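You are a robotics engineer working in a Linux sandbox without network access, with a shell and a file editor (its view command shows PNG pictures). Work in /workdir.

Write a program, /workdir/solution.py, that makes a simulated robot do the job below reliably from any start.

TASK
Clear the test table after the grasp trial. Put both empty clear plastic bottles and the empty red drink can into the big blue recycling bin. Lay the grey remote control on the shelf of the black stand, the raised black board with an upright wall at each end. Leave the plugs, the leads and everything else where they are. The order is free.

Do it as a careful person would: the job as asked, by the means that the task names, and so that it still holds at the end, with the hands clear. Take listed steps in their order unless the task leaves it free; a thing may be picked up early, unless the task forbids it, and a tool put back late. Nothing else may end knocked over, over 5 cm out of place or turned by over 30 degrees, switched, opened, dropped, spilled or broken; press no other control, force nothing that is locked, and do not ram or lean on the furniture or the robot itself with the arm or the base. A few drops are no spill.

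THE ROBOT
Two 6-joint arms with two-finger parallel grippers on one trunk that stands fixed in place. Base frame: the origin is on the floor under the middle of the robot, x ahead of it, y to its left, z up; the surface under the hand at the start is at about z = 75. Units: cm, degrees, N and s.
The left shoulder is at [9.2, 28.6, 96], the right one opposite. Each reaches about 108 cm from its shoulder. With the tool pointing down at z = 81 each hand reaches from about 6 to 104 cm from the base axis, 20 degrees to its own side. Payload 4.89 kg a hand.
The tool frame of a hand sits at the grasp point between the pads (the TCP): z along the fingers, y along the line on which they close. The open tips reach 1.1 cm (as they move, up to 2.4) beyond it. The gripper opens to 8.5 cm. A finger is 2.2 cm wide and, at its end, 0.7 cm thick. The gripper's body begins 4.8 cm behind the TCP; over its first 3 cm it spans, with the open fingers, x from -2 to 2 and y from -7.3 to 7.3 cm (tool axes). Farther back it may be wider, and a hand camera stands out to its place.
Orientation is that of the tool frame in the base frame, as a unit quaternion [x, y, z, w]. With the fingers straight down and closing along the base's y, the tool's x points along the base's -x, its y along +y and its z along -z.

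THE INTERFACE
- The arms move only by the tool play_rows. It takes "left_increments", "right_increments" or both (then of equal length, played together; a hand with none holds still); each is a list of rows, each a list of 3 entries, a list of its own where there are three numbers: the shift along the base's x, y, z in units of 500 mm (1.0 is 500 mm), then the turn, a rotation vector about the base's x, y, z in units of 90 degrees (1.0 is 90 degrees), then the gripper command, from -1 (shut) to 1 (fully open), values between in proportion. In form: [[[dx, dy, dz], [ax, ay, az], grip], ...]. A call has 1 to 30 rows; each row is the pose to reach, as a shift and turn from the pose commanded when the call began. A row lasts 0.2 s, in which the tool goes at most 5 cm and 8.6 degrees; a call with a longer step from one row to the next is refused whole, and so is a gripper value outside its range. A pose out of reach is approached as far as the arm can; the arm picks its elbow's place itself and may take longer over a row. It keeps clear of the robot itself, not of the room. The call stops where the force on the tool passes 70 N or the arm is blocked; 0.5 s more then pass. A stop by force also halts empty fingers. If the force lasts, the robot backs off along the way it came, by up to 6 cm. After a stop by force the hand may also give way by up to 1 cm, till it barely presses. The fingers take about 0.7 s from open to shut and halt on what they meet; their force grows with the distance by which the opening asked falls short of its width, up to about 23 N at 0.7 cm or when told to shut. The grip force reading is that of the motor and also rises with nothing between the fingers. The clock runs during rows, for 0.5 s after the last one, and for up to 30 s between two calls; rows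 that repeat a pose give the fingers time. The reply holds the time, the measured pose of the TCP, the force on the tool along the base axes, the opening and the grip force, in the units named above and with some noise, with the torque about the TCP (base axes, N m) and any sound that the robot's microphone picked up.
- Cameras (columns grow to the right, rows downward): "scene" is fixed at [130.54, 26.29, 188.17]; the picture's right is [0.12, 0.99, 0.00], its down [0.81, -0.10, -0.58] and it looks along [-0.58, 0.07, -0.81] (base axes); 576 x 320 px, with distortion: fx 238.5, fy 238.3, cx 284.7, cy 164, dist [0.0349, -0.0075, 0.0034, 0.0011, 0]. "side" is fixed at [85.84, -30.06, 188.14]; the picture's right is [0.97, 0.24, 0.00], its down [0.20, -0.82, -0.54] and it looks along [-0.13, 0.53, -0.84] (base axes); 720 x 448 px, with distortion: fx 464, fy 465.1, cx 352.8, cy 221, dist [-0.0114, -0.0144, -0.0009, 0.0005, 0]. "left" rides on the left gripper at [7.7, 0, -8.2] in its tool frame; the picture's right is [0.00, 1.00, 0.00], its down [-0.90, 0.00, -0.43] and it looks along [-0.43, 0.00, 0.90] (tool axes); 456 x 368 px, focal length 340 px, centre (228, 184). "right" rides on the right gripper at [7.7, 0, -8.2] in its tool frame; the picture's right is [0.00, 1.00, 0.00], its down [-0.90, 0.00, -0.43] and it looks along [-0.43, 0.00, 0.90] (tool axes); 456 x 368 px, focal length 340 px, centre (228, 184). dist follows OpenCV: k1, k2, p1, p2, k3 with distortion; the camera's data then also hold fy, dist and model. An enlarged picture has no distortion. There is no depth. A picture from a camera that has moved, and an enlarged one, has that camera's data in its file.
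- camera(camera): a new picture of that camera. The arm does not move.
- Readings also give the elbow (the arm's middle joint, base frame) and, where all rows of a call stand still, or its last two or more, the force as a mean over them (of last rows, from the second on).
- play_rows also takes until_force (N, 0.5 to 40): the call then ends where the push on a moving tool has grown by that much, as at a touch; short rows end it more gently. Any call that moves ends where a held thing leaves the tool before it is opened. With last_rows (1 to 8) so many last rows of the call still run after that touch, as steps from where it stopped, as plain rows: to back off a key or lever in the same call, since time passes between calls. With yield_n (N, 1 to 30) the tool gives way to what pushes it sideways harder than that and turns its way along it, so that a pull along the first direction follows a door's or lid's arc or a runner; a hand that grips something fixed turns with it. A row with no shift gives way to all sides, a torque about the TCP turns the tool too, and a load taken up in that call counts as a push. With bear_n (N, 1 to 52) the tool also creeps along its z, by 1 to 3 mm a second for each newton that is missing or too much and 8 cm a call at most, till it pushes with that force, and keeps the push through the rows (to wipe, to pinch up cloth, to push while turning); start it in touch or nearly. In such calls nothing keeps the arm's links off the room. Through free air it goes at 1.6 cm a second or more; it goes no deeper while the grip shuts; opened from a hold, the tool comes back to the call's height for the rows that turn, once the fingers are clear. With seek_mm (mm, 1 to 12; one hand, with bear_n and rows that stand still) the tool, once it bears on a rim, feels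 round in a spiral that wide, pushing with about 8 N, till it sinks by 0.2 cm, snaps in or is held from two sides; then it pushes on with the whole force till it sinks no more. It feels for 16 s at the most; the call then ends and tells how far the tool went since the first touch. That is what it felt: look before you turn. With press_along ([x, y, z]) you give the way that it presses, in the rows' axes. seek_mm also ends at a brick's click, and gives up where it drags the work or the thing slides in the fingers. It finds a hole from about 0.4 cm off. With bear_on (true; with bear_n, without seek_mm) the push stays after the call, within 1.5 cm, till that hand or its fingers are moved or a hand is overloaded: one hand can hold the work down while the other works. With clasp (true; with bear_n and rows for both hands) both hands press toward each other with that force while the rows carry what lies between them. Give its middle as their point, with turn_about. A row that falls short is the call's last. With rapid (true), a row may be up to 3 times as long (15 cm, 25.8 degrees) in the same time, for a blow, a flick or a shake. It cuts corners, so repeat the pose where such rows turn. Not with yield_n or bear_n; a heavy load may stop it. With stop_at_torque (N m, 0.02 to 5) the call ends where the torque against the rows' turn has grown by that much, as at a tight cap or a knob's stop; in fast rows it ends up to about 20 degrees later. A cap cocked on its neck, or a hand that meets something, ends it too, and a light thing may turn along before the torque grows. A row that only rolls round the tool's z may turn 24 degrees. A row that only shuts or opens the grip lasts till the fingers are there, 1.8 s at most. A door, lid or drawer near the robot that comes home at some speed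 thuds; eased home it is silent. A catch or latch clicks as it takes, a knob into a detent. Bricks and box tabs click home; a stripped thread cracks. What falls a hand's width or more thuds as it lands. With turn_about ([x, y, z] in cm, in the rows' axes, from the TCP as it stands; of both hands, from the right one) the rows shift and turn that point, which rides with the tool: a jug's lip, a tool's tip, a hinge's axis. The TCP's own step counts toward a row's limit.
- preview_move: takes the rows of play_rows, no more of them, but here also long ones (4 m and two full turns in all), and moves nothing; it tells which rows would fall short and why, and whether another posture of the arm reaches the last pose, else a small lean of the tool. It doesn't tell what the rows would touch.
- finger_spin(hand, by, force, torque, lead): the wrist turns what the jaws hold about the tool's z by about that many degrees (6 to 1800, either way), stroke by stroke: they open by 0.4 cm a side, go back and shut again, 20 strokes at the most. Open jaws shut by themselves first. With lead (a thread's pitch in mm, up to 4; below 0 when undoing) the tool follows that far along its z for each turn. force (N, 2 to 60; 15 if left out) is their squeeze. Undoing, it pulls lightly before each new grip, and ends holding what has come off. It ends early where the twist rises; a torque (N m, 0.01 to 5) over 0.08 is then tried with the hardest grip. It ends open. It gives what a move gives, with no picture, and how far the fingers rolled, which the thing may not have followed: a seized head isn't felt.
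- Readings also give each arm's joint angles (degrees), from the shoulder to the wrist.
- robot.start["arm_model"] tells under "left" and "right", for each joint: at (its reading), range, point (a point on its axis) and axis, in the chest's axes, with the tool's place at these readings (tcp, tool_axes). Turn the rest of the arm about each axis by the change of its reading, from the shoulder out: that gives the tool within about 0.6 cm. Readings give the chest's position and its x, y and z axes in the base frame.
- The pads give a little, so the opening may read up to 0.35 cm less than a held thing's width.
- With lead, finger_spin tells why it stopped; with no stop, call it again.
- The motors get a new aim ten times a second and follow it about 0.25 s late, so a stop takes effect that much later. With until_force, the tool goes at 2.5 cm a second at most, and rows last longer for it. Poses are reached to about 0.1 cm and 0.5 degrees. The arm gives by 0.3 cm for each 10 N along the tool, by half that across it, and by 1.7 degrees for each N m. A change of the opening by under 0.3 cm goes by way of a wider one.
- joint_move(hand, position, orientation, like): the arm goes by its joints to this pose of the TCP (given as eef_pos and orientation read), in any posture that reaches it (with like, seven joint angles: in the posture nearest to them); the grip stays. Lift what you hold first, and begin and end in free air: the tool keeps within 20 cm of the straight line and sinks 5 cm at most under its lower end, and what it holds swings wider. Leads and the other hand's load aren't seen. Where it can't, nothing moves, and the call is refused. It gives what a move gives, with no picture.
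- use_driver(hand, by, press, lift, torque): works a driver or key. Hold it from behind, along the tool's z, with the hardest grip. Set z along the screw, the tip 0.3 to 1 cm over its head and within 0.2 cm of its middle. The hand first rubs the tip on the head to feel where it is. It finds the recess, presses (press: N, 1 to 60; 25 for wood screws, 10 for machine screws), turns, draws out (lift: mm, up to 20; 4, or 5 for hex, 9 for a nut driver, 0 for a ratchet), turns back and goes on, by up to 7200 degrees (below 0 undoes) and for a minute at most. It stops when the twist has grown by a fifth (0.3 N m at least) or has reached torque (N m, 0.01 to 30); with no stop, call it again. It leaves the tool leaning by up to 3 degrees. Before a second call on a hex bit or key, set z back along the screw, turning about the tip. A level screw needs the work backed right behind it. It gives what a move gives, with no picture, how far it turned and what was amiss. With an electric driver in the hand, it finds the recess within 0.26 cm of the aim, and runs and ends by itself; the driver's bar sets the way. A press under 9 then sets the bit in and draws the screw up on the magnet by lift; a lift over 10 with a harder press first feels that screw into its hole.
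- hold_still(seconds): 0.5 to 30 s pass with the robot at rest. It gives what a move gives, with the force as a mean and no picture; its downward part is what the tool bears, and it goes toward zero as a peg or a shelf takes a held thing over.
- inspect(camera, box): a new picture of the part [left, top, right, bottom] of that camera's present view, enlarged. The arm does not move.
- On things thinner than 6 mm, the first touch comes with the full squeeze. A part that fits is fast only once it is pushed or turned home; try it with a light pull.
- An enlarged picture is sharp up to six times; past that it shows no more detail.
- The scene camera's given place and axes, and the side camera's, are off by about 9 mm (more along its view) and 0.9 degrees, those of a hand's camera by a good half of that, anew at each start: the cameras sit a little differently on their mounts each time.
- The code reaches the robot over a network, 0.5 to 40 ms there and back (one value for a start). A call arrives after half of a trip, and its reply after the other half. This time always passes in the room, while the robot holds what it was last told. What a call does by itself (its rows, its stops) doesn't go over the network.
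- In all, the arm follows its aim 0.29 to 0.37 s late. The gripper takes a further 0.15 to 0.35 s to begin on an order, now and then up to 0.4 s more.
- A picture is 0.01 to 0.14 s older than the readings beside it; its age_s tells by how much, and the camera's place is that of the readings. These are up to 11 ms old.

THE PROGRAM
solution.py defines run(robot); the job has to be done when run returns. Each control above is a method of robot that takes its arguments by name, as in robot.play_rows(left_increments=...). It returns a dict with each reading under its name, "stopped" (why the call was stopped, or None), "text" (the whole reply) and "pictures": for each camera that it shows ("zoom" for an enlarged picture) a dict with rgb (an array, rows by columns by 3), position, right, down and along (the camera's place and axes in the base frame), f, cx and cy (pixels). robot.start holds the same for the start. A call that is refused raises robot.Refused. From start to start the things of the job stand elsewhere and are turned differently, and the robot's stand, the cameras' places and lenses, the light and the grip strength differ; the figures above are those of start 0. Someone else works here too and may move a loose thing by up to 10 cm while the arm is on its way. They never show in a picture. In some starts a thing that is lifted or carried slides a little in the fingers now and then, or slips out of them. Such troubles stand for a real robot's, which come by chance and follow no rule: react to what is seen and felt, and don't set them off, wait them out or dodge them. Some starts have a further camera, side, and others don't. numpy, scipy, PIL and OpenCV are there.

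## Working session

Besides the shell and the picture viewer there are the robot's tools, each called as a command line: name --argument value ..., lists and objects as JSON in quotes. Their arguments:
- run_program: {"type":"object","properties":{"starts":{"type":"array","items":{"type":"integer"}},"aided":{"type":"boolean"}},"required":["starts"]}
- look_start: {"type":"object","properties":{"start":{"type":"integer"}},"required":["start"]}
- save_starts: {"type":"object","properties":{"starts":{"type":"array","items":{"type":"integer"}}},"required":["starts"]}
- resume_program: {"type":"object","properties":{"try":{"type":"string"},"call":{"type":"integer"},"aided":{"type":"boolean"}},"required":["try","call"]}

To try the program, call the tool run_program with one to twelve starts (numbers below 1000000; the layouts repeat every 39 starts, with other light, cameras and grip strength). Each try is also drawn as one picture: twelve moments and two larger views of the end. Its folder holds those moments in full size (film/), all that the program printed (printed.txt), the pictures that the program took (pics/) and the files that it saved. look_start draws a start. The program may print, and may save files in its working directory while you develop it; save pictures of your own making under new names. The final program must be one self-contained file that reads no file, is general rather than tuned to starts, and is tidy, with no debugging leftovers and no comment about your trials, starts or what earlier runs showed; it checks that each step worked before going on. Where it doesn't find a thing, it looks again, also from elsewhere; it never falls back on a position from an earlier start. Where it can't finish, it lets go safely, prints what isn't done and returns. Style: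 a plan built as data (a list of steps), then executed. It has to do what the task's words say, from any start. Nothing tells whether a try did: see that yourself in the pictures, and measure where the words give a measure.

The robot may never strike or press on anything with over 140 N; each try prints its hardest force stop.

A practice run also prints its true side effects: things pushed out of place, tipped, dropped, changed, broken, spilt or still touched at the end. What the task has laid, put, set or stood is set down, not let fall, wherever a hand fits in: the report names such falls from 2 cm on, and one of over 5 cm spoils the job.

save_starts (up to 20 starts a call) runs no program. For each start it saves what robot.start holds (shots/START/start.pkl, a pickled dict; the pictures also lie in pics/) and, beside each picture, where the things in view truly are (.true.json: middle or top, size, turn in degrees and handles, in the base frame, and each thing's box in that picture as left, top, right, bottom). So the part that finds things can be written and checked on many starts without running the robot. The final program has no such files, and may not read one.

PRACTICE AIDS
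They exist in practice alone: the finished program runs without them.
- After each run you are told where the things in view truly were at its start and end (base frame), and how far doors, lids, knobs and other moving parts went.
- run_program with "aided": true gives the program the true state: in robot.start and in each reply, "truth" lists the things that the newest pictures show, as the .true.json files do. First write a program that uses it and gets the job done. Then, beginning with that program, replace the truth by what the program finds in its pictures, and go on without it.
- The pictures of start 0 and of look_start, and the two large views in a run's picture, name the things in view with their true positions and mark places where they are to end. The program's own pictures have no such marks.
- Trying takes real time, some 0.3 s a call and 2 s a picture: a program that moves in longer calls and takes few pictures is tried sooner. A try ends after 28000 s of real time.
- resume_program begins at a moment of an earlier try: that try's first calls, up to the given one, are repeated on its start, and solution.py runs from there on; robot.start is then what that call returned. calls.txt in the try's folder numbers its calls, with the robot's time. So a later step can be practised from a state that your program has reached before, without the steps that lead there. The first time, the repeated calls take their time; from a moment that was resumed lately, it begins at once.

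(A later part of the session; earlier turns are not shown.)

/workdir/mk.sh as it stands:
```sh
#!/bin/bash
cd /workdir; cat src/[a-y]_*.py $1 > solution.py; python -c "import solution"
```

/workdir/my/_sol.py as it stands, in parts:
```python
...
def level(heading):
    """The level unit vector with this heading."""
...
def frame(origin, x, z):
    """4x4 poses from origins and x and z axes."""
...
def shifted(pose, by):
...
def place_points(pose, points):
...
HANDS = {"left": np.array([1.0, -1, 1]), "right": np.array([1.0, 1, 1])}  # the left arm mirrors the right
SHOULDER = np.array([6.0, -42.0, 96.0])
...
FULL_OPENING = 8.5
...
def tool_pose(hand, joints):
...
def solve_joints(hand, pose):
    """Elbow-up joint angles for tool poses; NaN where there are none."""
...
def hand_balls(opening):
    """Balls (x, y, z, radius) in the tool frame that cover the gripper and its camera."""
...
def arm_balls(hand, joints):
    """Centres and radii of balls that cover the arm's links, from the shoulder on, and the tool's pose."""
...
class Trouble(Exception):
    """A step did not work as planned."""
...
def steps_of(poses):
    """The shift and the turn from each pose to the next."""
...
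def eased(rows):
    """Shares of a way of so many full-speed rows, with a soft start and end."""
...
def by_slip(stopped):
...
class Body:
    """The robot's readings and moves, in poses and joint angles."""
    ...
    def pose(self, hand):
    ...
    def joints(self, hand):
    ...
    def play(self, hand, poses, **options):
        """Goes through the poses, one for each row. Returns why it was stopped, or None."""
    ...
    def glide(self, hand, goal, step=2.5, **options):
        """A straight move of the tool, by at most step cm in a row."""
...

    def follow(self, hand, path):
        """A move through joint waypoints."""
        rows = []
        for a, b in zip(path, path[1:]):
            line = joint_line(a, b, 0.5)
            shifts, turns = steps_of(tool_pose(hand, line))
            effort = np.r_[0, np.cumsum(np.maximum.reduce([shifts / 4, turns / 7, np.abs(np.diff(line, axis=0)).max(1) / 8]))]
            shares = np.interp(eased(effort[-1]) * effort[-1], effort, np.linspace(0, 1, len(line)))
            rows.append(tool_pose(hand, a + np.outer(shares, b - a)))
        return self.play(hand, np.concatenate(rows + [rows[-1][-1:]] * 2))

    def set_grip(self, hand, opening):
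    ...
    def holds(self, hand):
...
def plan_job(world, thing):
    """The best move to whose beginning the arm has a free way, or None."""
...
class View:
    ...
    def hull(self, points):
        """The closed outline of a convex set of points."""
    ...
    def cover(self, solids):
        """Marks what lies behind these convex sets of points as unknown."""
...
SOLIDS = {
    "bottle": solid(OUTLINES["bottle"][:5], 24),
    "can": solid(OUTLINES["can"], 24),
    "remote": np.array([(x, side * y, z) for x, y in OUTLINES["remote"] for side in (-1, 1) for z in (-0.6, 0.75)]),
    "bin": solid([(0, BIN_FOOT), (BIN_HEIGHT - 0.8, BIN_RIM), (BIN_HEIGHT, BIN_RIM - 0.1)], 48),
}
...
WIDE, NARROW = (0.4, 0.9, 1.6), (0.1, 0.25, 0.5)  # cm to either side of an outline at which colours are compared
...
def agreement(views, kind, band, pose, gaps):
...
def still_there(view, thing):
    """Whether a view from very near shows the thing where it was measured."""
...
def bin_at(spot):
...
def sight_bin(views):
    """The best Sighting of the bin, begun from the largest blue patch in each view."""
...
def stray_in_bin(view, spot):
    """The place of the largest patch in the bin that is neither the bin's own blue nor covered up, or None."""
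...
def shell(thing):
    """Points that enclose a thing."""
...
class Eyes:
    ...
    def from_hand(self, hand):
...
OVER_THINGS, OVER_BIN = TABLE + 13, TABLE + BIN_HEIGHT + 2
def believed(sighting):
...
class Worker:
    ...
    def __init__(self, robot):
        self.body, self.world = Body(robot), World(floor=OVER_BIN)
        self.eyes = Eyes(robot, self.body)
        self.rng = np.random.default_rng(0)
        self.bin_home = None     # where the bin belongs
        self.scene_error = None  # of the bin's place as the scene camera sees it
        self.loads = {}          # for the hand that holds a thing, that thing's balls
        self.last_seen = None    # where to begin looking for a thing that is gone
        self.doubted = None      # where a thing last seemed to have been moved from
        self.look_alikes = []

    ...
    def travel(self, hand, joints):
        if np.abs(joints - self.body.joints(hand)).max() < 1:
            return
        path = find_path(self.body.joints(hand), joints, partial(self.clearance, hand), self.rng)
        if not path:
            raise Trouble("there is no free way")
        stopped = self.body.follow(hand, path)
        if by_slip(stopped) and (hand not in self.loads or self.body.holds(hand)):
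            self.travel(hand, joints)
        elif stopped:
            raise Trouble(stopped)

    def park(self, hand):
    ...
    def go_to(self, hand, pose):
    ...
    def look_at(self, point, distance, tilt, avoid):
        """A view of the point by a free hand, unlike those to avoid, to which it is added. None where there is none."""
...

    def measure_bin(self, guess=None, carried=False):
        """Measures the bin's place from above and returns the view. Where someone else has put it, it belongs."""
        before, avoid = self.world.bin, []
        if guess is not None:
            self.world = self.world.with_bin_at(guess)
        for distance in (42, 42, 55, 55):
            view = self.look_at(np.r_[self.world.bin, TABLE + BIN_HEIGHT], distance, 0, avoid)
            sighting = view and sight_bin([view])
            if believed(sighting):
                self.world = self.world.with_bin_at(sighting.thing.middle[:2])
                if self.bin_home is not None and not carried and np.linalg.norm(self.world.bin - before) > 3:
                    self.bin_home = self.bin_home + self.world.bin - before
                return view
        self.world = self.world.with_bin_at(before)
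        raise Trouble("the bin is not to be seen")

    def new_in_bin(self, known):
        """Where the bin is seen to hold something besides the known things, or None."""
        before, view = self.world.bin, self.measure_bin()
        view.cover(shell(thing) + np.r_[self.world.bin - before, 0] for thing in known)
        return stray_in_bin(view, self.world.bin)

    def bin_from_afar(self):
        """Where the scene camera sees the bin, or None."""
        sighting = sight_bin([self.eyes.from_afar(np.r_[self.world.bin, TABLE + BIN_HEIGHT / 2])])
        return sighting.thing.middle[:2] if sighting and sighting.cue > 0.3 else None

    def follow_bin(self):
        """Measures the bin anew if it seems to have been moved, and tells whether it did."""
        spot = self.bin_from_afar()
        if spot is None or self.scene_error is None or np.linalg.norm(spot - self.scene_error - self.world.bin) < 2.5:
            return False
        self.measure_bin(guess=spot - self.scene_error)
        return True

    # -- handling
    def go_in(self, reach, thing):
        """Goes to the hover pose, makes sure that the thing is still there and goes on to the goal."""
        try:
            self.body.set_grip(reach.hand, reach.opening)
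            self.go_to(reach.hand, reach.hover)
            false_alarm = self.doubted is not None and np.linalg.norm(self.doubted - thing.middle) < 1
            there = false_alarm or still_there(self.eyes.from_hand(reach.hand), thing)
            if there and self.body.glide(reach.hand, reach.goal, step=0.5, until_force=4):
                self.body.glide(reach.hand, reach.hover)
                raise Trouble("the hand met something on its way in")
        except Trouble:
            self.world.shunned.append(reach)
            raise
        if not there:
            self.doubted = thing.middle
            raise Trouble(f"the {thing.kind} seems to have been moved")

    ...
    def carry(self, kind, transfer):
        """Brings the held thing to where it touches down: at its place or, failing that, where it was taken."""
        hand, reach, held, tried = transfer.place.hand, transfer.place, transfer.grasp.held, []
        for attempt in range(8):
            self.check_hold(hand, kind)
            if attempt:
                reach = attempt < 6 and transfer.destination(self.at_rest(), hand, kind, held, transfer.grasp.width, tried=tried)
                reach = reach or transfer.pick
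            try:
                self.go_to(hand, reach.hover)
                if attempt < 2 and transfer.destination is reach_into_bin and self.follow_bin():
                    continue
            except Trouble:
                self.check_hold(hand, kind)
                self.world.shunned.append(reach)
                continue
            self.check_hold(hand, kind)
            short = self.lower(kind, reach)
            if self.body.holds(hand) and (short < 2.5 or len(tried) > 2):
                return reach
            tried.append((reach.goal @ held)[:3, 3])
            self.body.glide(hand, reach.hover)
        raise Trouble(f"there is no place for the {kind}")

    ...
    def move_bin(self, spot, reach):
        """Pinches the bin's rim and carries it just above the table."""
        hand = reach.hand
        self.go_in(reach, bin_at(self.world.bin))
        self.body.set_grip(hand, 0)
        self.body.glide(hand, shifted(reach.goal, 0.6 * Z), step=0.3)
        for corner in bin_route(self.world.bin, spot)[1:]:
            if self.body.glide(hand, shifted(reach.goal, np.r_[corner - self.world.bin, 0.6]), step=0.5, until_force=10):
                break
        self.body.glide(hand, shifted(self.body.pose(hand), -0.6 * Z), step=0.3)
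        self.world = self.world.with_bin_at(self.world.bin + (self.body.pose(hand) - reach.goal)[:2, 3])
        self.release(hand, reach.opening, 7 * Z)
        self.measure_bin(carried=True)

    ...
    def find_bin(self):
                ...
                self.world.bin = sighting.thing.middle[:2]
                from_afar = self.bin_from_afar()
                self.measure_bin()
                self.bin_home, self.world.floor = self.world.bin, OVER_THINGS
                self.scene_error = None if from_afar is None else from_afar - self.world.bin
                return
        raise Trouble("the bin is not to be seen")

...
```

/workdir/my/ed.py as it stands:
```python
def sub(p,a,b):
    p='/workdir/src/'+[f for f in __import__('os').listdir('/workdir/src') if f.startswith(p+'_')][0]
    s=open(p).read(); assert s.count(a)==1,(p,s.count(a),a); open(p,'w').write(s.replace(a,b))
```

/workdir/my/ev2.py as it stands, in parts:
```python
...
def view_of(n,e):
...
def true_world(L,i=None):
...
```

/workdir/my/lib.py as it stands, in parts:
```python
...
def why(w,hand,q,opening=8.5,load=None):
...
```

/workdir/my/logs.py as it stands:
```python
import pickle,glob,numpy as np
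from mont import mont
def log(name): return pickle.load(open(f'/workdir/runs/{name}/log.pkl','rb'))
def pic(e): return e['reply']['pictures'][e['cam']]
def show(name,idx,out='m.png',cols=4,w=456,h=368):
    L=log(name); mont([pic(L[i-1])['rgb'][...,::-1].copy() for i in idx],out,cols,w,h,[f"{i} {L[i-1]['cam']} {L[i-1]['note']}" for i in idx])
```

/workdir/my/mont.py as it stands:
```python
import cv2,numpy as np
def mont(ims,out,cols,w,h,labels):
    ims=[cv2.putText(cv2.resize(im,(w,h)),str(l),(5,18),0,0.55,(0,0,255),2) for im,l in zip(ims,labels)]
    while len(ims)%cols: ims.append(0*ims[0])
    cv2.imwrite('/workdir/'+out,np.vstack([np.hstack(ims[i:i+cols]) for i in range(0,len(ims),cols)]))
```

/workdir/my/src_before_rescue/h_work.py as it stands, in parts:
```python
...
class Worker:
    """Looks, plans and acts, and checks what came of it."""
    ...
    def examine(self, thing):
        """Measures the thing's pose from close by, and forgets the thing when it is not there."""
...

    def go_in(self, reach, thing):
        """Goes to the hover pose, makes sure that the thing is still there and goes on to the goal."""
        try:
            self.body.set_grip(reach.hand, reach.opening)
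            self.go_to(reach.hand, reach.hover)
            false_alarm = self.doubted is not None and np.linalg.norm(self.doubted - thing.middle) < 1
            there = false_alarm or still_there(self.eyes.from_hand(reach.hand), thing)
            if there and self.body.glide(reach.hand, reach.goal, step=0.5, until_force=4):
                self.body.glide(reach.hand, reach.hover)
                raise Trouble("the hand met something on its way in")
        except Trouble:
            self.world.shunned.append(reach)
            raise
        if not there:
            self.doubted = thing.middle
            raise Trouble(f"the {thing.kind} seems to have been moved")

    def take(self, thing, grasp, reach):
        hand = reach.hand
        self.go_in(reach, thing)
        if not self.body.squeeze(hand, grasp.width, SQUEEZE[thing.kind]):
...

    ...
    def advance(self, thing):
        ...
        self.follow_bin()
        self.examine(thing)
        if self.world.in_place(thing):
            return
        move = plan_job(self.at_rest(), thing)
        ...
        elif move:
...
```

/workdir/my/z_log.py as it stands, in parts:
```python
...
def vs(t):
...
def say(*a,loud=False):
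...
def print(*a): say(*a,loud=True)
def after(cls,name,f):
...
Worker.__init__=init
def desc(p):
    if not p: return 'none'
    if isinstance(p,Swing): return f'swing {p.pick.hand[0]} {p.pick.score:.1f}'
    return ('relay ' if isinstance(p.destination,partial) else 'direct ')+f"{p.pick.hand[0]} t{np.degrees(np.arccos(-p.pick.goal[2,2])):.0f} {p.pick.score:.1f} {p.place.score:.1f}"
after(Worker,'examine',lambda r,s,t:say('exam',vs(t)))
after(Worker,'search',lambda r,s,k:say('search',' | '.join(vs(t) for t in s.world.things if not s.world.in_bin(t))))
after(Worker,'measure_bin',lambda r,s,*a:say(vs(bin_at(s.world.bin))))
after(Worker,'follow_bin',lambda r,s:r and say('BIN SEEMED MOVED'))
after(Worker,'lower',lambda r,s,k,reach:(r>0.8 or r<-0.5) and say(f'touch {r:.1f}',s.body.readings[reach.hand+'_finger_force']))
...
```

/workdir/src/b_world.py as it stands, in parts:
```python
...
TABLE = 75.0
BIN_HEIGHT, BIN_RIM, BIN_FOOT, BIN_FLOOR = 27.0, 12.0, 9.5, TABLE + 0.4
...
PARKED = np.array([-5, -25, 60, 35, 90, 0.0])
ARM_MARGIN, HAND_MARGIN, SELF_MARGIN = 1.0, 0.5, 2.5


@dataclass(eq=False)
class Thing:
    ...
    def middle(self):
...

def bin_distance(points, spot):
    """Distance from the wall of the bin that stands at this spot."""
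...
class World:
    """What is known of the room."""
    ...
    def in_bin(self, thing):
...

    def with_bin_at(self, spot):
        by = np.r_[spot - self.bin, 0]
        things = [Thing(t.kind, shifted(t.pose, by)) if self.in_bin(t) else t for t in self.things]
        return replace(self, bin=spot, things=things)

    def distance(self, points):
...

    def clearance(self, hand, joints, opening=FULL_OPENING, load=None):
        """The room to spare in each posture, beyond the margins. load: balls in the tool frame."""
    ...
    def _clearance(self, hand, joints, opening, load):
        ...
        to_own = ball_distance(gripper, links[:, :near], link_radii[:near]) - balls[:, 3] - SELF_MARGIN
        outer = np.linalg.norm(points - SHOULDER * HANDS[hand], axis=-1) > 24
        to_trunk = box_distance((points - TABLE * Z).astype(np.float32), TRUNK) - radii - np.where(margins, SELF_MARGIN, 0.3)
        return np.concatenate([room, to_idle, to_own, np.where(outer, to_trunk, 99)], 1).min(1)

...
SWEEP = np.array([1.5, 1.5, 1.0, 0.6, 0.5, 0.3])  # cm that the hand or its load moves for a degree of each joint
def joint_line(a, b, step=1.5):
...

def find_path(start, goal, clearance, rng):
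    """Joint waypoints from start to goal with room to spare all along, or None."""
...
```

View /workdir/m.png

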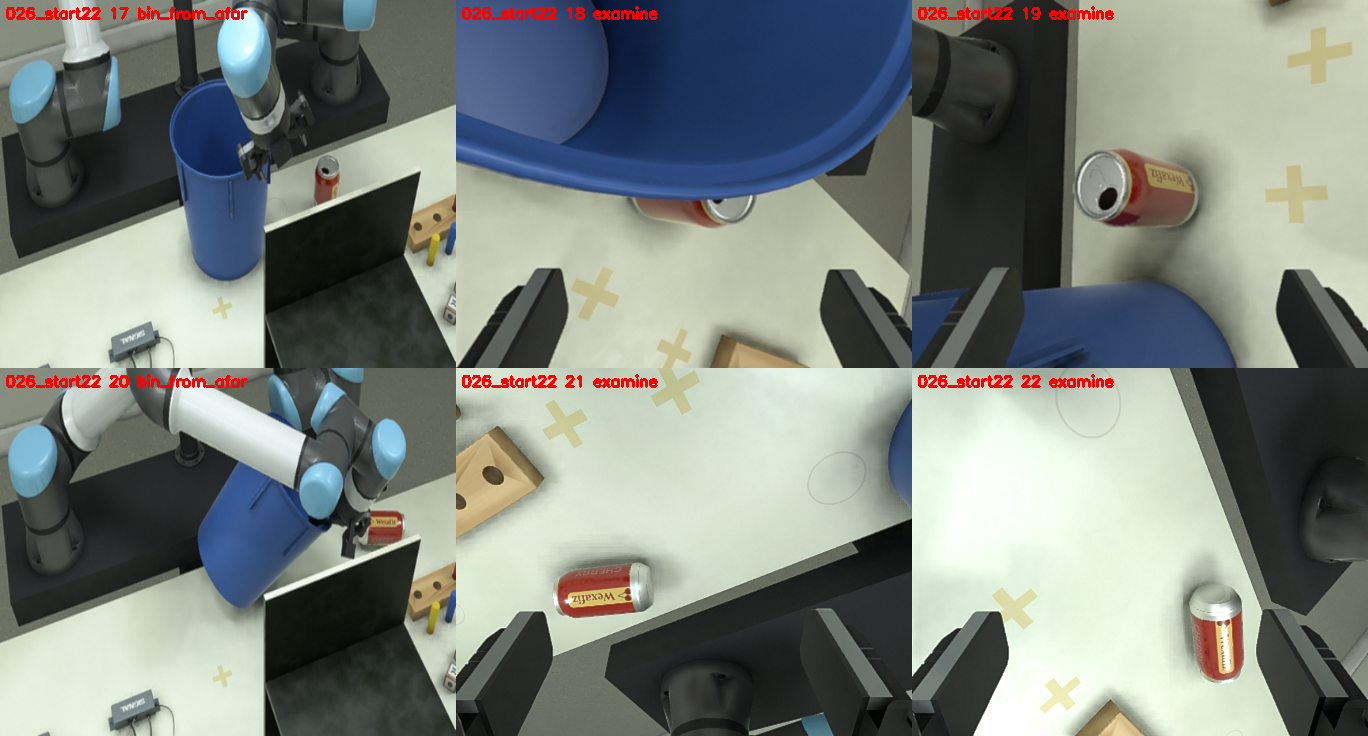

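```bash
cd /workdir/my && ls ../runs/026_start22 && cat > t46.py <<'E'
from lib import *
from logs import log
np.set_printoptions(precision=1,suppress=True,linewidth=160)
L=log('026_start22')
for i in (17,18,19,20,21):
    e=L[i-1]; r=e['readings']
    print(i,e['cam'],r['time_s'],'R',r['right_eef_pos'],r['right_joint angles'],r['right_ft_force'],'L',r['left_eef_pos'])
    print('   ',[(t['name'],np.round(t['centre'],1).tolist(),t.get('tilt')) for t in e['reply'].get('truth',[]) if t['name'] in('recycling bin','drink can')])
print(L[19]['readings']['text'][:900])
w=World(stand=frame([97.3,10.1,TABLE],X,Z),bin=np.array([33.,-2]))
can=Thing('can',frame((35.6,25.3,81.1),Z,X))
w.things=[can,Thing('bottle',frame((83.1,-24.6,78.2),level(-110.),Z)),Thing('bottle',frame((69.4,-39.6,78.2),level(148.),Z))]
m=plan_job(w,can); print(m.pick.hand,m.pick.hover[:3,3],m.pick.goal[:3,3],m.pick.hover[:3,2]*10)
q=solve_joints('right',m.pick.hover); print('hover',why(w,'right',q))
qs=np.delete(np.array(L[19]['readings']['right_joint angles']),2); print('stop',why(w,'right',qs))
for seed in range(4):
    p=find_path(PARKED,q,partial(w.clearance,'right'),np.random.default_rng(seed))
    line=np.concatenate([joint_line(a,b) for a,b in zip(p,p[1:])]); c=w.clearance('right',line)
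    print(seed,np.array(p).round().tolist(),len(line),c[::3])
E
OMP_NUM_THREADS=1 timeout 300 python -u t46.py
```

```text
calls.txt
eyes.pkl
film
film.png
log.pkl
pics
printed.txt
solution.py
trace.txt
17 zoom 53.0 R [21.61, -29.89, 142.43] [-4.8, -24.8, 0.0, 59.9, 34.8, 90.0, 0.5] [-0.3, 1.1, -0.4] L [55.76, 3.76, 113.03]
    [('recycling bin', [32.9, -1.8, 88.5], 0), ('drink can', [35.6, 25.4, 81.1], 0)]
18 left 57.9 R [21.61, -29.88, 142.43] [-4.8, -24.8, 0.0, 59.9, 34.8, 90.0, 0.5] [-0.6, -0.7, 1.0] L [44.85, 16.59, 98.3]
    [('recycling bin', [32.6, 6.5, 88.5], 0), ('drink can', [35.6, 25.4, 81.1], 0)]
19 left 64.7 R [21.61, -29.89, 142.43] [-4.8, -24.8, 0.0, 59.9, 34.8, 90.0, 0.5] [-0.3, 0.7, 0.0] L [47.76, 19.51, 97.97]
    [('recycling bin', [32.6, 6.5, 88.5], 0), ('drink can', [35.6, 25.4, 81.1], 0)]
20 zoom 81.0 R [37.73, 24.48, 89.5] [50.2, 53.4, 0.0, 45.5, 73.0, 78.7, -114.1] [-1.7, -7.6, 50.3] L [21.49, 29.9, 142.44]
    [('recycling bin', [30.5, 8.9, 91.3], 43), ('drink can', [30.6, 45.0, 78.2], 90)]
21 right 83.6 R [45.96, 25.45, 105.65] [46.1, 42.5, 0.0, 43.7, 82.6, 79.2, -106.5] [-0.6, -0.5, -0.1] L [21.57, 29.93, 142.44]
    [('recycling bin', [28.0, -2.4, 88.5], 0), ('drink can', [30.6, 45.0, 78.2], 90)]
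time_s: 81.0
left_eef_pos: [21.49, 29.9, 142.44]
left_orientation: [-0.044, 0.999, 0.002, -0.001]
left_ft_force: [0.8, 0.2, 0.1]
left_mean force: [-0.44, -0.38, -0.25]
left_ft_torque: [0.0, -0.01, -0.03]
left_opening: 8.52
left_finger_force: 0.1
left_joint angles: [-4.9, -25.0, 0.0, 59.9, 34.9, 90.2, 0.1]
left_elbow: [-11.76, 39.87, 134.32]
right_eef_pos: [37.73, 24.48, 89.5]
right_orientation: [0.958, -0.154, -0.199, 0.139]
right_ft_force: [-1.7, -7.6, 50.3]
right_mean force: [1.19, 0.61, 43.28]
right_ft_torque: [-10.16, 3.71, 0.18]
right_opening: 8.59
right_finger_force: 3.8
right_joint angles: [50.2, 53.4, 0.0, 45.5, 73.0, 78.7, -114.1]
right_elbow: [27.11, -15.13, 121.35]
right joints allow a turn about the tool's z of: [290.0, -50.0]
chest position: [-0.05, -0.03, 96.02]
chest axes: [[1.0, 0.0, 0.0006], [0.0, 1.0, 0.0004], [-0.0006, -0.0004, 1.0]]
stops so far: 1, the hardest at 156
right [37.4 24.8 92.9] [35.6 25.3 84.1] [-3.9  1.1 -9.1]
hover c=5.5 q=[  47.   41.   66.   95.   69. -120.] -0.5 trunk-upper; 5.5 can0-hand[0.7 4.6 0.7]
stop c=1.7 q=[  50.   53.   46.   73.   79. -114.] -0.4 trunk-upper; 1.7 can0-hand[-0.7 -4.6  0.7]
0 [[-5.0, -25.0, 60.0, 35.0, 90.0, 0.0], [47.0, 41.0, 66.0, 95.0, 69.0, -120.0]] 92 [6.  5.9 5.9 6.  6.  6.  6.  5.9 5.9 5.7 5.6 5.4 5.2 4.9 4.7 4.5 4.4 4.3 4.3 4.4 4.5 4.8 5.1 5.5 5.9 5.  4.8 4.4 4.4 5.5 6.3]
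1 [[-5.0, -25.0, 60.0, 35.0, 90.0, 0.0], [47.0, 41.0, 66.0, 95.0, 69.0, -120.0]] 92 [6.  5.9 5.9 6.  6.  6.  6.  5.9 5.9 5.7 5.6 5.4 5.2 4.9 4.7 4.5 4.4 4.3 4.3 4.4 4.5 4.8 5.1 5.5 5.9 5.  4.8 4.4 4.4 5.5 6.3]
2 [[-5.0, -25.0, 60.0, 35.0, 90.0, 0.0], [47.0, 41.0, 66.0, 95.0, 69.0, -120.0]] 92 [6.  5.9 5.9 6.  6.  6.  6.  5.9 5.9 5.7 5.6 5.4 5.2 4.9 4.7 4.5 4.4 4.3 4.3 4.4 4.5 4.8 5.1 5.5 5.9 5.  4.8 4.4 4.4 5.5 6.3]
3 [[-5.0, -25.0, 60.0, 35.0, 90.0, 0.0], [47.0, 41.0, 66.0, 95.0, 69.0, -120.0]] 92 [6.  5.9 5.9 6.  6.  6.  6.  5.9 5.9 5.7 5.6 5.4 5.2 4.9 4.7 4.5 4.4 4.3 4.3 4.4 4.5 4.8 5.1 5.5 5.9 5.  4.8 4.4 4.4 5.5 6.3]
```

```bash
cd /workdir/my && cp -r ../src src_before_watch && cat > e51.py <<'E'
from ed import sub
sub('b','''ARM_MARGIN, HAND_MARGIN, SELF_MARGIN = 1.0, 0.5, 2.5
''','''ARM_MARGIN, HAND_MARGIN, SELF_MARGIN = 1.0, 0.5, 2.5
NUDGE = 10.0  # how far someone else may move a loose thing
''')
sub('b','''    def clearance(self, hand, joints, opening=FULL_OPENING, load=None):''','''    def near_bin(self, hand, joints, load):
        """For each posture, whether the bin could be in the way after someone has moved it."""
        if self.bin is None:
            return np.zeros(len(joints), bool)
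        links, link_radii, tool = arm_balls(hand, joints)
        balls = hand_balls(FULL_OPENING) if load is None else np.vstack([hand_balls(FULL_OPENING), load])
        points, radii = np.concatenate([links, place_points(tool, balls[:, :3])], 1), np.r_[link_radii, balls[:, 3]] + 1
        low = points[..., 2] - radii < TABLE + BIN_HEIGHT
        close = np.linalg.norm(points[..., :2] - self.bin, axis=-1) - radii < BIN_RIM + NUDGE
        return (low & close & beyond_shoulder(hand, points)).any(1)

    def clearance(self, hand, joints, opening=FULL_OPENING, load=None):''')
sub('b','''        outer = np.linalg.norm(points - SHOULDER * HANDS[hand], axis=-1) > 24
''','')
sub('b','np.where(outer, to_trunk, 99)','np.where(beyond_shoulder(hand, points), to_trunk, 99)')
sub('b','''def bin_distance(points, spot):''','''def beyond_shoulder(hand, points):
    return np.linalg.norm(points - SHOULDER * HANDS[hand], axis=-1) > 24


def bin_distance(points, spot):''')
sub('b','''def find_path(start, goal, clearance, rng):''','''def legs_of(path, risky):
    """The path in straight legs, as (start, end, whether it is risky). The risky ones are short."""
    for a, b in zip(path, path[1:]):
        line = joint_line(a, b)
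        for risk, steps in itertools.groupby(range(1, len(line)), key=risky(line).__getitem__):
            steps = list(steps)
            for part in np.array_split(steps, len(steps) // 14 + 1 if risk else 1):
                yield line[part[0] - 1], line[part[-1]], risk


def find_path(start, goal, clearance, rng):''')
sub('c','''    def follow(self, hand, path):
        """A move through joint waypoints."""
        rows = []
        for a, b in zip(path, path[1:]):
            line = joint_line(a, b, 0.5)
            shifts, turns = steps_of(tool_pose(hand, line))
            effort = np.r_[0, np.cumsum(np.maximum.reduce([shifts / 4, turns / 7, np.abs(np.diff(line, axis=0)).max(1) / 8]))]
            shares = np.interp(eased(effort[-1]) * effort[-1], effort, np.linspace(0, 1, len(line)))
            rows.append(tool_pose(hand, a + np.outer(shares, b - a)))
        return self.play(hand, np.concatenate(rows + [rows[-1][-1:]] * 2))
''','''    def sweep(self, hand, start, end, step=4.0, **options):
        """A move in which all joints turn evenly, by at most step cm of the tool in a row."""
        line = joint_line(start, end, 0.5)
        shifts, turns = steps_of(tool_pose(hand, line))
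        rows = np.maximum.reduce([shifts / 4, turns / 7, np.abs(np.diff(line, axis=0)).max(1) / 8]) * 4 / step
        rows = np.r_[0, np.cumsum(rows)]
        shares = np.interp(eased(rows[-1]) * rows[-1], rows, np.linspace(0, 1, len(line)))
        return self.play(hand, tool_pose(hand, start + np.outer(np.r_[shares, 1, 1], end - start)), **options)
''')
sub('h','''        self.scene_error = None  # of the bin's place as the scene camera sees it
''','''        self.bin_measured = None  # where it was when last measured from above
        self.scene_error = None  # of its place as the scene camera sees it
''')
sub('h','''        if np.abs(joints - self.body.joints(hand)).max() < 1:
            return
        path = find_path(self.body.joints(hand), joints, partial(self.clearance, hand), self.rng)
        if not path:
            raise Trouble("there is no free way")
        stopped = self.body.follow(hand, path)
        if by_slip(stopped) and (hand not in self.loads or self.body.holds(hand)):
            self.travel(hand, joints)
        elif stopped:
            raise Trouble(stopped)
''','''        for _ in range(8):
            if np.abs(joints - self.body.joints(hand)).max() < 1:
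                return
            path = find_path(self.body.joints(hand), joints, partial(self.clearance, hand), self.rng)
            if not path:
                break
            legs = legs_of(path, partial(self.world.near_bin, hand, load=self.loads.get(hand)))
            if all(self.go_along(hand, *leg) for leg in legs):
                return
        raise Trouble("there is no free way")

    def go_along(self, hand, start, end, near_bin):
        """One leg of a path; near the bin after a glance at it, and feeling the way down. False calls for a new path."""
        if near_bin and self.glance_at_bin():
            return False
        sinks = tool_pose(hand, end)[2, 3] < tool_pose(hand, start)[2, 3]
        care = {"step": 1.0, "until_force": 5} if near_bin and sinks else {}
        stopped = self.body.sweep(hand, start, end, **care)
        if stopped and not by_slip(stopped):
            self.body.sweep(hand, self.body.joints(hand), start, step=2)
            raise Trouble("the arm met something on its way")
        if stopped and hand in self.loads and not self.body.holds(hand):
            raise Trouble(stopped)
        return not stopped
''')
sub('h','''    def measure_bin(self, guess=None, carried=False):
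        """Measures the bin's place from above and returns the view. Where someone else has put it, it belongs."""
        before, avoid = self.world.bin, []
        if guess is not None:
            self.world = self.world.with_bin_at(guess)
        for distance in (42, 42, 55, 55):
            view = self.look_at(np.r_[self.world.bin, TABLE + BIN_HEIGHT], distance, 0, avoid)
            sighting = view and sight_bin([view])
            if believed(sighting):
                self.world = self.world.with_bin_at(sighting.thing.middle[:2])
                if self.bin_home is not None and not carried and np.linalg.norm(self.world.bin - before) > 3:
                    self.bin_home = self.bin_home + self.world.bin - before
                return view
        self.world = self.world.with_bin_at(before)
        raise Trouble("the bin is not to be seen")

    def new_in_bin(self, known):
        """Where the bin is seen to hold something besides the known things, or None."""
        before, view = self.world.bin, self.measure_bin()
        view.cover(shell(thing) + np.r_[self.world.bin - before, 0] for thing in known)
        return stray_in_bin(view, self.world.bin)

    def bin_from_afar(self):
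        """Where the scene camera sees the bin, or None."""
        sighting = sight_bin([self.eyes.from_afar(np.r_[self.world.bin, TABLE + BIN_HEIGHT / 2])])
        return sighting.thing.middle[:2] if sighting and sighting.cue > 0.3 else None

    def follow_bin(self):
        """Measures the bin anew if it seems to have been moved, and tells whether it did."""
        spot = self.bin_from_afar()
        if spot is None or self.scene_error is None or np.linalg.norm(spot - self.scene_error - self.world.bin) < 2.5:
            return False
        self.measure_bin(guess=spot - self.scene_error)
        return True
''','''    def measure_bin(self, carried=False):
        """Measures the bin's place from above and returns the view. Where someone else has put it, it belongs."""
        avoid = []
        for distance in (42, 42, 55, 55):
            view = self.look_at(np.r_[self.world.bin, TABLE + BIN_HEIGHT], distance, 0, avoid)
            sighting = view and sight_bin([view])
            if believed(sighting):
                break
        else:
            raise Trouble("the bin is not to be seen")
        spot = sighting.thing.middle[:2]
        if self.bin_measured is None:
            self.bin_home = spot
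        elif not carried and np.linalg.norm(spot - self.bin_measured) > 3:
            self.bin_home = self.bin_home + spot - self.bin_measured
        self.world.shift_bin(spot)
        self.bin_measured = spot
        _, from_afar = self.bin_from_afar()
        self.scene_error = self.scene_error if from_afar is None else from_afar - spot
        return view

    def new_in_bin(self, known):
        """Where the bin is seen to hold something besides the known things, or None."""
        view = self.measure_bin()
        view.cover(map(shell, known))
        return stray_in_bin(view, self.world.bin)

    def bin_from_afar(self):
        """The scene camera's view around the bin, and the spot at which it shows the bin or None."""
        view = self.eyes.from_afar(np.r_[self.world.bin, TABLE + BIN_HEIGHT / 2])
        sighting = sight_bin([view])
        return view, sighting.thing.middle[:2] if sighting and sighting.cue > 0.3 else None

    def glance_at_bin(self):
        """Takes note if the scene camera shows that the bin has been moved, and tells whether it did."""
        if self.scene_error is None:
            return False
        view, spot = self.bin_from_afar()
        expected = self.world.bin + self.scene_error
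        if spot is None or np.linalg.norm(spot - expected) < 2:
            return False
        there, here = (agreement([view], "bin", None, bin_at(place).pose, WIDE) for place in (spot, expected))
        if there < here + 0.1:
            return False
        self.world.shift_bin(spot - self.scene_error)
        return True

    def follow_bin(self):
        """Measures the bin anew if it seems to have been moved since it was last measured, and tells whether it did."""
        self.glance_at_bin()
        if np.linalg.norm(self.world.bin - self.bin_measured) < 1:
            return False
        self.measure_bin()
        return True
''')
sub('b','''    def with_bin_at(self, spot):
        by = np.r_[spot - self.bin, 0]
        things = [Thing(t.kind, shifted(t.pose, by)) if self.in_bin(t) else t for t in self.things]
        return replace(self, bin=spot, things=things)
''','''    def shift_bin(self, spot):
        """Puts the bin on this spot, with what it holds."""
        for thing in list(filter(self.in_bin, self.things)):
            thing.pose = shifted(thing.pose, np.r_[spot - self.bin, 0])
        self.bin = spot

    def with_bin_at(self, spot):
        trial = replace(self, things=[replace(t) if self.in_bin(t) else t for t in self.things])
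        trial.shift_bin(spot)
        return trial
''')
sub('h','''        try:
            self.body.set_grip(reach.hand, reach.opening)
            self.go_to(reach.hand, reach.hover)
            false_alarm''','''        try:
            self.body.set_grip(reach.hand, reach.opening)
            self.go_to(reach.hand, reach.hover)
            if self.follow_bin():
                raise Trouble("the bin has been moved")
            false_alarm''')
sub('h','''if attempt < 2 and transfer.destination is reach_into_bin and self.follow_bin():''','''if attempt < 4 and self.follow_bin():''')
sub('h','''        self.world = self.world.with_bin_at(self.world.bin + (self.body.pose(hand) - reach.goal)[:2, 3])
''','''        self.world.shift_bin(self.world.bin + (self.body.pose(hand) - reach.goal)[:2, 3])
''')
sub('h','''                from_afar = self.bin_from_afar()
                self.measure_bin()
                self.bin_home, self.world.floor = self.world.bin, OVER_THINGS
                self.scene_error = None if from_afar is None else from_afar - self.world.bin
''','''                self.measure_bin()
                self.world.floor = OVER_THINGS
''')
E
python e51.py && grep -n "with_bin_at\|\.follow(" ../src/*.py
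```

```text
../src/b_world.py:158:    def with_bin_at(self, spot):
../src/d_grasp.py:417:        trial = world.with_bin_at(spot)
```

```bash
cd /workdir/my && cat > e52.py <<'E'
from ed import sub
s=open('/workdir/src/h_work.py').read()
a=s.index('    def go_in(self, reach, thing):'); b=s.index('    def take(self, thing, grasp, reach):')
sub('h',s[a:b],'''    def go_in(self, reach, thing):
        """Goes to the hover pose, makes sure that nothing has been moved and goes on to the goal."""
        self.body.set_grip(reach.hand, reach.opening)
        try:
            self.go_to(reach.hand, reach.hover)
        except Trouble:
            self.world.shunned.append(reach)
            raise
        if self.follow_bin():
            raise Trouble("the bin has been moved")
        false_alarm = self.doubted is not None and np.linalg.norm(self.doubted - thing.middle) < 1
        if not false_alarm and not still_there(self.eyes.from_hand(reach.hand), thing):
            self.doubted = thing.middle
            raise Trouble(f"the {thing.kind} seems to have been moved")
        if self.body.glide(reach.hand, reach.goal, step=0.5, until_force=4):
            self.body.glide(reach.hand, reach.hover)
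            self.world.shunned.append(reach)
            raise Trouble("the hand met something on its way in")

''')
sub('h','''        self.follow_bin()
        self.examine(thing)
''','''        self.examine(thing)
        self.follow_bin()
''')
sub('h','''        self.world.shift_bin(self.world.bin + (self.body.pose(hand) - reach.goal)[:2, 3])
''','''        self.bin_measured = self.world.bin + (self.body.pose(hand) - reach.goal)[:2, 3]
        self.world.shift_bin(self.bin_measured)
''')
E
python e52.py && cat > z_drop.py <<'E'

import os,time
DR=np.random.default_rng(int(time.time()*1000)%2**31)
TODROP={k:1 for k in ('can','bottle','remote')}
_carry=Worker.carry; _sweep=Body.sweep; ARM=[None]
def carry(s,kind,t):
    ARM[0]=(kind,t.place.hand) if TODROP[kind]>0 else None
    try: return _carry(s,kind,t)
    finally: ARM[0]=None
def sweep(s,hand,a,b,**k):
    if not ARM[0] or ARM[0][1]!=hand or DR.random()>np.linalg.norm((b-a)*SWEEP)/50: return _sweep(s,hand,a,b,**k)
    kind=ARM[0][0]; ARM[0]=None; TODROP[kind]-=1
    _sweep(s,hand,a,a+DR.uniform(0.1,0.9)*(b-a),**k)
    s.set_grip(hand,FULL_OPENING)
    print('DROP',kind,s.pose(hand)[:3,3].round())
    return 'the held thing left the tool'
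Worker.carry,Body.sweep=carry,sweep
E
python - <<'E'
p='/workdir/my/z_log.py'; s=open(p).read()
s=s.replace('''after(Worker,'follow_bin',lambda r,s:r and say('BIN SEEMED MOVED'))''','''after(Worker,'glance_at_bin',lambda r,s:r and say('BIN SEEMED MOVED',vs(bin_at(s.world.bin))))
def afar(r,s):
    v,spot=r; T=TRUE.get('bin')
    if s.scene_error is None or not T: return
    true=np.array(T[0]['centre'][:2]); g=lambda p:agreement([v],'bin',None,bin_at(p).pose,WIDE)
    if spot is None: say('afar none',round(float(g(true+s.scene_error)),2))
    else: say('afar off %.1f belief %.1f at %.2f gain %.2f'%(np.linalg.norm(spot-s.scene_error-true),np.linalg.norm(s.world.bin-true),g(spot),g(spot)-g(s.world.bin+s.scene_error)))
after(Worker,'bin_from_afar',afar)''')
a=s.index('def desc(p):'); b=s.index("after(Worker,'examine'")
s=s[:a]+'''def desc(p):
    if not p: return 'none'
    if isinstance(p,Swing): return f'swing {p.pick.hand[0]} {p.pick.score:.1f}'
    return (p.destination.func.__name__+' ' if isinstance(p.destination,partial) else 'direct ')+f"{p.pick.hand[0]} t{np.degrees(np.arccos(-p.pick.goal[2,2])):.0f} y{p.pick.goal[2,1]:.2f} o{np.linalg.inv(p.grasp.held)[0,3]:.0f} {p.pick.score:.1f} {p.place.score:.1f}"
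'''+s[b:]
open(p,'w').write(s)
E
cd .. && ./mk.sh "my/z_log.py"
```

```text
(no output)
```

run_program --starts '[22,7,30]' --aided true

```text
start 22: the program ran to its end; ended at 441 s after 206 calls; force stops 0; side effects: none; picture: runs/027_start22/film.png
truly, at the start (base frame, cm): water bottle middle [69.4, -39.9, 78.1], turned -121.0 degrees; recycling bin middle [32.9, -1.8, 88.5], turned -99.0 degrees; water bottle middle [83.1, -24.7, 78.1], turned -21.0 degrees; drink can middle [35.6, 25.4, 81.1], turned 34.0 degrees; remote control middle [102.2, -31.3, 75.9], turned 39.0 degrees; black stand shelf top [96.8, 9.8, 100.6], turned -90.0 degrees
truly, at the end (base frame, cm): water bottle middle [37.8, 1.2, 85.5], turned -152.0 degrees; recycling bin middle [32.9, -1.8, 88.5], turned -99.0 degrees; water bottle middle [32.9, -7.1, 85.5], turned -30.0 degrees; drink can middle [28.6, 0.6, 81.5], turned 17.0 degrees; remote control middle [82.4, 10.4, 101.5], turned 72.0 degrees; black stand shelf top [96.8, 9.8, 100.6], turned -90.0 degrees
truly, parts that move: remote page three button slides from 0 (shut) to 1 (open) mm: -0 at the start, -0 to -0 on the way, -0 at the end; remote page one button slides from 0 (shut) to 1 (open) mm: -0 at the start, -0 to -0 on the way, -0 at the end; remote page two button slides from 0 (shut) to 1 (open) mm: -0 at the start, -0 to -0 on the way, -0 at the end; remote page four button slides from 0 (shut) to 1 (open) mm: -0 at the start, -0 to -0 on the way, -0 at the end; remote brighter button slides from 0 (shut) to 1 (open) mm: -0 at the start, -0 to -0 on the way, -0 at the end; remote dimmer button slides from 0 (shut) to 1 (open) mm: -0 at the start, -0 to -0 on the way, -0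 at the end; remote power button slides from 0 (shut) to 1 (open) mm: -0 at the start, -0 to -0 on the way, -0 at the end
441 p74 All is done.

start 7: the program ran to its end; ended at 708 s after 325 calls; force stops 0; side effects: none; picture: runs/027_start7/film.png
truly, at the start (base frame, cm): water bottle middle [69.4, 5.1, 78.1], turned -121.0 degrees; recycling bin middle [35.1, 28.5, 88.5], turned -85.0 degrees; water bottle middle [83.1, 20.3, 78.1], turned -21.0 degrees; drink can middle [29.5, 72.1, 81.1], turned 59.0 degrees; remote control middle [105.7, 12.3, 75.9], turned -78.0 degrees; black stand shelf top [96.8, 54.8, 100.6], turned -90.0 degrees
truly, at the end (base frame, cm): water bottle middle [39.1, 26.4, 85.5], turned -3.0 degrees; recycling bin middle [34.3, 28.2, 88.5], turned -79.0 degrees; water bottle middle [33.7, 33.6, 85.5], turned 125.0 degrees; drink can middle [30.0, 25.3, 81.5], turned -141.0 degrees; remote control middle [91.3, 54.8, 101.5], turned 59.0 degrees; black stand shelf top [96.8, 54.8, 100.6], turned -90.0 degrees
truly, parts that move: rail carriage slides from 0 (shut) to 90 (open) mm: 0 at the start, 0 to 0 on the way, 0 at the end; turntable run button slides from 0 (shut) to 2 (open) mm: -0 at the start, -0 to -0 on the way, -0 at the end; remote power button slides from 0 (shut) to 1 (open) mm: -0 at the start, -0 to -0 on the way, -0 at the end; remote page four button slides from 0 (shut) to 1 (open) mm: -0 at the start, -0 to -0 on the way, -0 at the end; remote page two button slides from 0 (shut) to 1 (open) mm: -0 at the start, -0 to -0 on the way, -0 at the end; remote dimmer button slides from 0 (shut) to 1 (open) mm: -0 at the start, -0 to -0 on the way, -0 at the end; remote page three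 button slides from 0 (shut) to 1 (open) mm: -0 at the start, -0 to -0 on the way, -0 at the end; remote page one button slides from 0 (shut) to 1 (open) mm: -0 at the start, -0 to -0 on the way, -0 at the end
162 p35 the can seems to have been moved; trying again
708 p105 All is done.

start 30: the program ran to its end; ended at 543 s after 277 calls; force stops 0; side effects: none; picture: runs/027_start30/film.png
truly, at the start (base frame, cm): water bottle middle [69.4, -74.9, 78.1], turned -121.0 degrees; recycling bin middle [31.5, -57.8, 88.5], turned -80.0 degrees; water bottle middle [83.1, -59.7, 78.1], turned -21.0 degrees; drink can middle [39.8, 1.3, 81.1], turned 43.0 degrees; remote control middle [101.2, -76.7, 75.9], turned -176.0 degrees; black stand shelf top [96.7, -25.2, 100.6], turned -90.0 degrees
truly, at the end (base frame, cm): water bottle middle [26.6, -56.5, 85.5], turned -7.0 degrees; recycling bin middle [31.7, -57.9, 88.5], turned -79.0 degrees; water bottle middle [33.1, -62.5, 85.5], turned 106.0 degrees; drink can middle [34.9, -54.0, 81.5], turned 44.0 degrees; remote control middle [99.8, -25.3, 101.5], turned -132.0 degrees; black stand shelf top [96.7, -25.2, 100.6], turned -90.0 degrees
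truly, parts that move: turntable run button slides from 0 (shut) to 2 (open) mm: -0 at the start, -0 to -0 on the way, -0 at the end; rail carriage slides from 0 (shut) to 90 (open) mm: 0 at the start, 0 to 0 on the way, 0 at the end; remote power button slides from 0 (shut) to 1 (open) mm: -0 at the start, -0 to -0 on the way, -0 at the end; remote page two button slides from 0 (shut) to 1 (open) mm: -0 at the start, -0 to -0 on the way, -0 at the end; remote dimmer button slides from 0 (shut) to 1 (open) mm: -0 at the start, -0 to -0 on the way, -0 at the end; remote page one button slides from 0 (shut) to 1 (open) mm: -0 at the start, -0 to -0 on the way, -0 at the end; remote brighter button slides from 0 (shut) to 1 (open) mm: -0 at the start, -0 to -0 on the way, -0 at the end; remote page four button slides from 0 (shut) to 1 (open) mm: -0 at the start, -0 to -0 on the way, -0 at the end
543 p91 All is done.
```

```bash
cd /workdir && cat > my/afar.py <<'E'
import re,sys,glob,numpy as np
for d in sorted(glob.glob(f'/workdir/runs/{sys.argv[1]}*')):
    t=open(d+'/trace.txt').read()
    A=np.array(re.findall(r'p(\d+) afar off ([\d.]+) belief ([\d.]+) at ([-\d.]+) gain ([-\d.]+)',t),float)
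    N=re.findall(r'p(\d+) afar none ([-\d.]+)',t)
    print(d.split('/')[-1],len(A),'off',np.percentile(A[:,1],[50,90,100]).round(1),'at',np.percentile(A[:,3],[0,10,50]).round(2),'gain',A[:,4].max(),'none',N,[tuple(a) for a in A[(A[:,1]>1.2)].tolist()])
E
python my/afar.py 027; grep -h STOP runs/027*/trace.txt | cut -c1-120
```

```text
027_start22 42 off [0.3 1.9 2. ] at [0.4  0.56 0.72] gain 0.14 none [('71', '0.34'), ('72', '0.34')] [(36.0, 1.9, 0.3, 0.58, 0.08), (37.0, 1.9, 0.3, 0.63, 0.03), (38.0, 1.9, 0.3, 0.62, 0.05), (40.0, 1.9, 0.3, 0.56, 0.13), (41.0, 1.9, 0.3, 0.56, 0.13), (59.0, 2.0, 0.2, 0.56, 0.14), (60.0, 2.0, 0.2, 0.63, 0.07), (69.0, 2.0, 0.2, 0.63, 0.06), (70.0, 2.0, 0.2, 0.4, 0.09)]
027_start30 52 off [0.1 1.4 1.8] at [0.45 0.48 0.82] gain 0.1 none [] [(18.0, 1.6, 0.2, 0.55, -0.0), (38.0, 1.3, 0.1, 0.84, -0.02), (58.0, 1.4, 0.1, 0.81, -0.0), (59.0, 1.4, 0.1, 0.69, 0.02), (60.0, 1.4, 0.1, 0.69, 0.03), (80.0, 1.8, 0.2, 0.46, 0.03), (81.0, 1.8, 0.2, 0.46, 0.03), (82.0, 1.8, 0.2, 0.46, 0.04), (84.0, 1.8, 0.2, 0.45, 0.08)]
027_start7 57 off [0.5 0.7 2. ] at [0.24 0.31 0.57] gain 0.33 none [('17', '0.08'), ('52', '0.39')] [(91.0, 1.3, 0.4, 0.56, 0.03), (95.0, 1.3, 0.4, 0.48, 0.03), (105.0, 2.0, 0.5, 0.57, 0.33)]
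100 p25 STOP stopped in row 2 (right hand): the held thing left the tool; the commanded pose is now the measured 
```

```bash
cd /workdir/my && cat > t47.py <<'E'
from ev2 import *
from logs import log,pic
import sys
ims=[]
for spec in sys.argv[1:]:
    run,idx=spec.split(':'); L=log(run)
    for i in map(int,idx.split(',')):
        e=L[i-1]; v=view_of(run,e); im=pic(e)['rgb'][...,::-1].copy(); s=sight_bin([v])
        im[np.isnan(v.maps['blue'])]=im[np.isnan(v.maps['blue'])]*0.6+np.array([0,60,0])
        t=true_world(L,i).bin
        cv2.polylines(im,[np.round(v.hull(place_points(s.thing.pose,SOLIDS['bin']))).astype(np.int32)],True,(0,0,255),1)
        im=cv2.resize(im,(456,int(456*im.shape[0]/im.shape[1]))); cv2.putText(im,f"{i} {(s.thing.middle[:2]-t).round(1)} c{s.cue:.2f} s{s.seen:.2f}",(5,18),0,0.55,(0,0,255),2); ims.append(im)
ims=[cv2.resize(im,ims[0].shape[1::-1]) for im in ims]
while len(ims)%3: ims.append(0*ims[0])
cv2.imwrite('/workdir/m.png',np.vstack([np.hstack(ims[i:i+3]) for i in range(0,len(ims),3)]))
E
python -c "import lib"; python t47.py 027_start22:10,34,36,40,69,71 027_start7:17,52,105 027_start30:18,80,84
```

```text
(no output)
```

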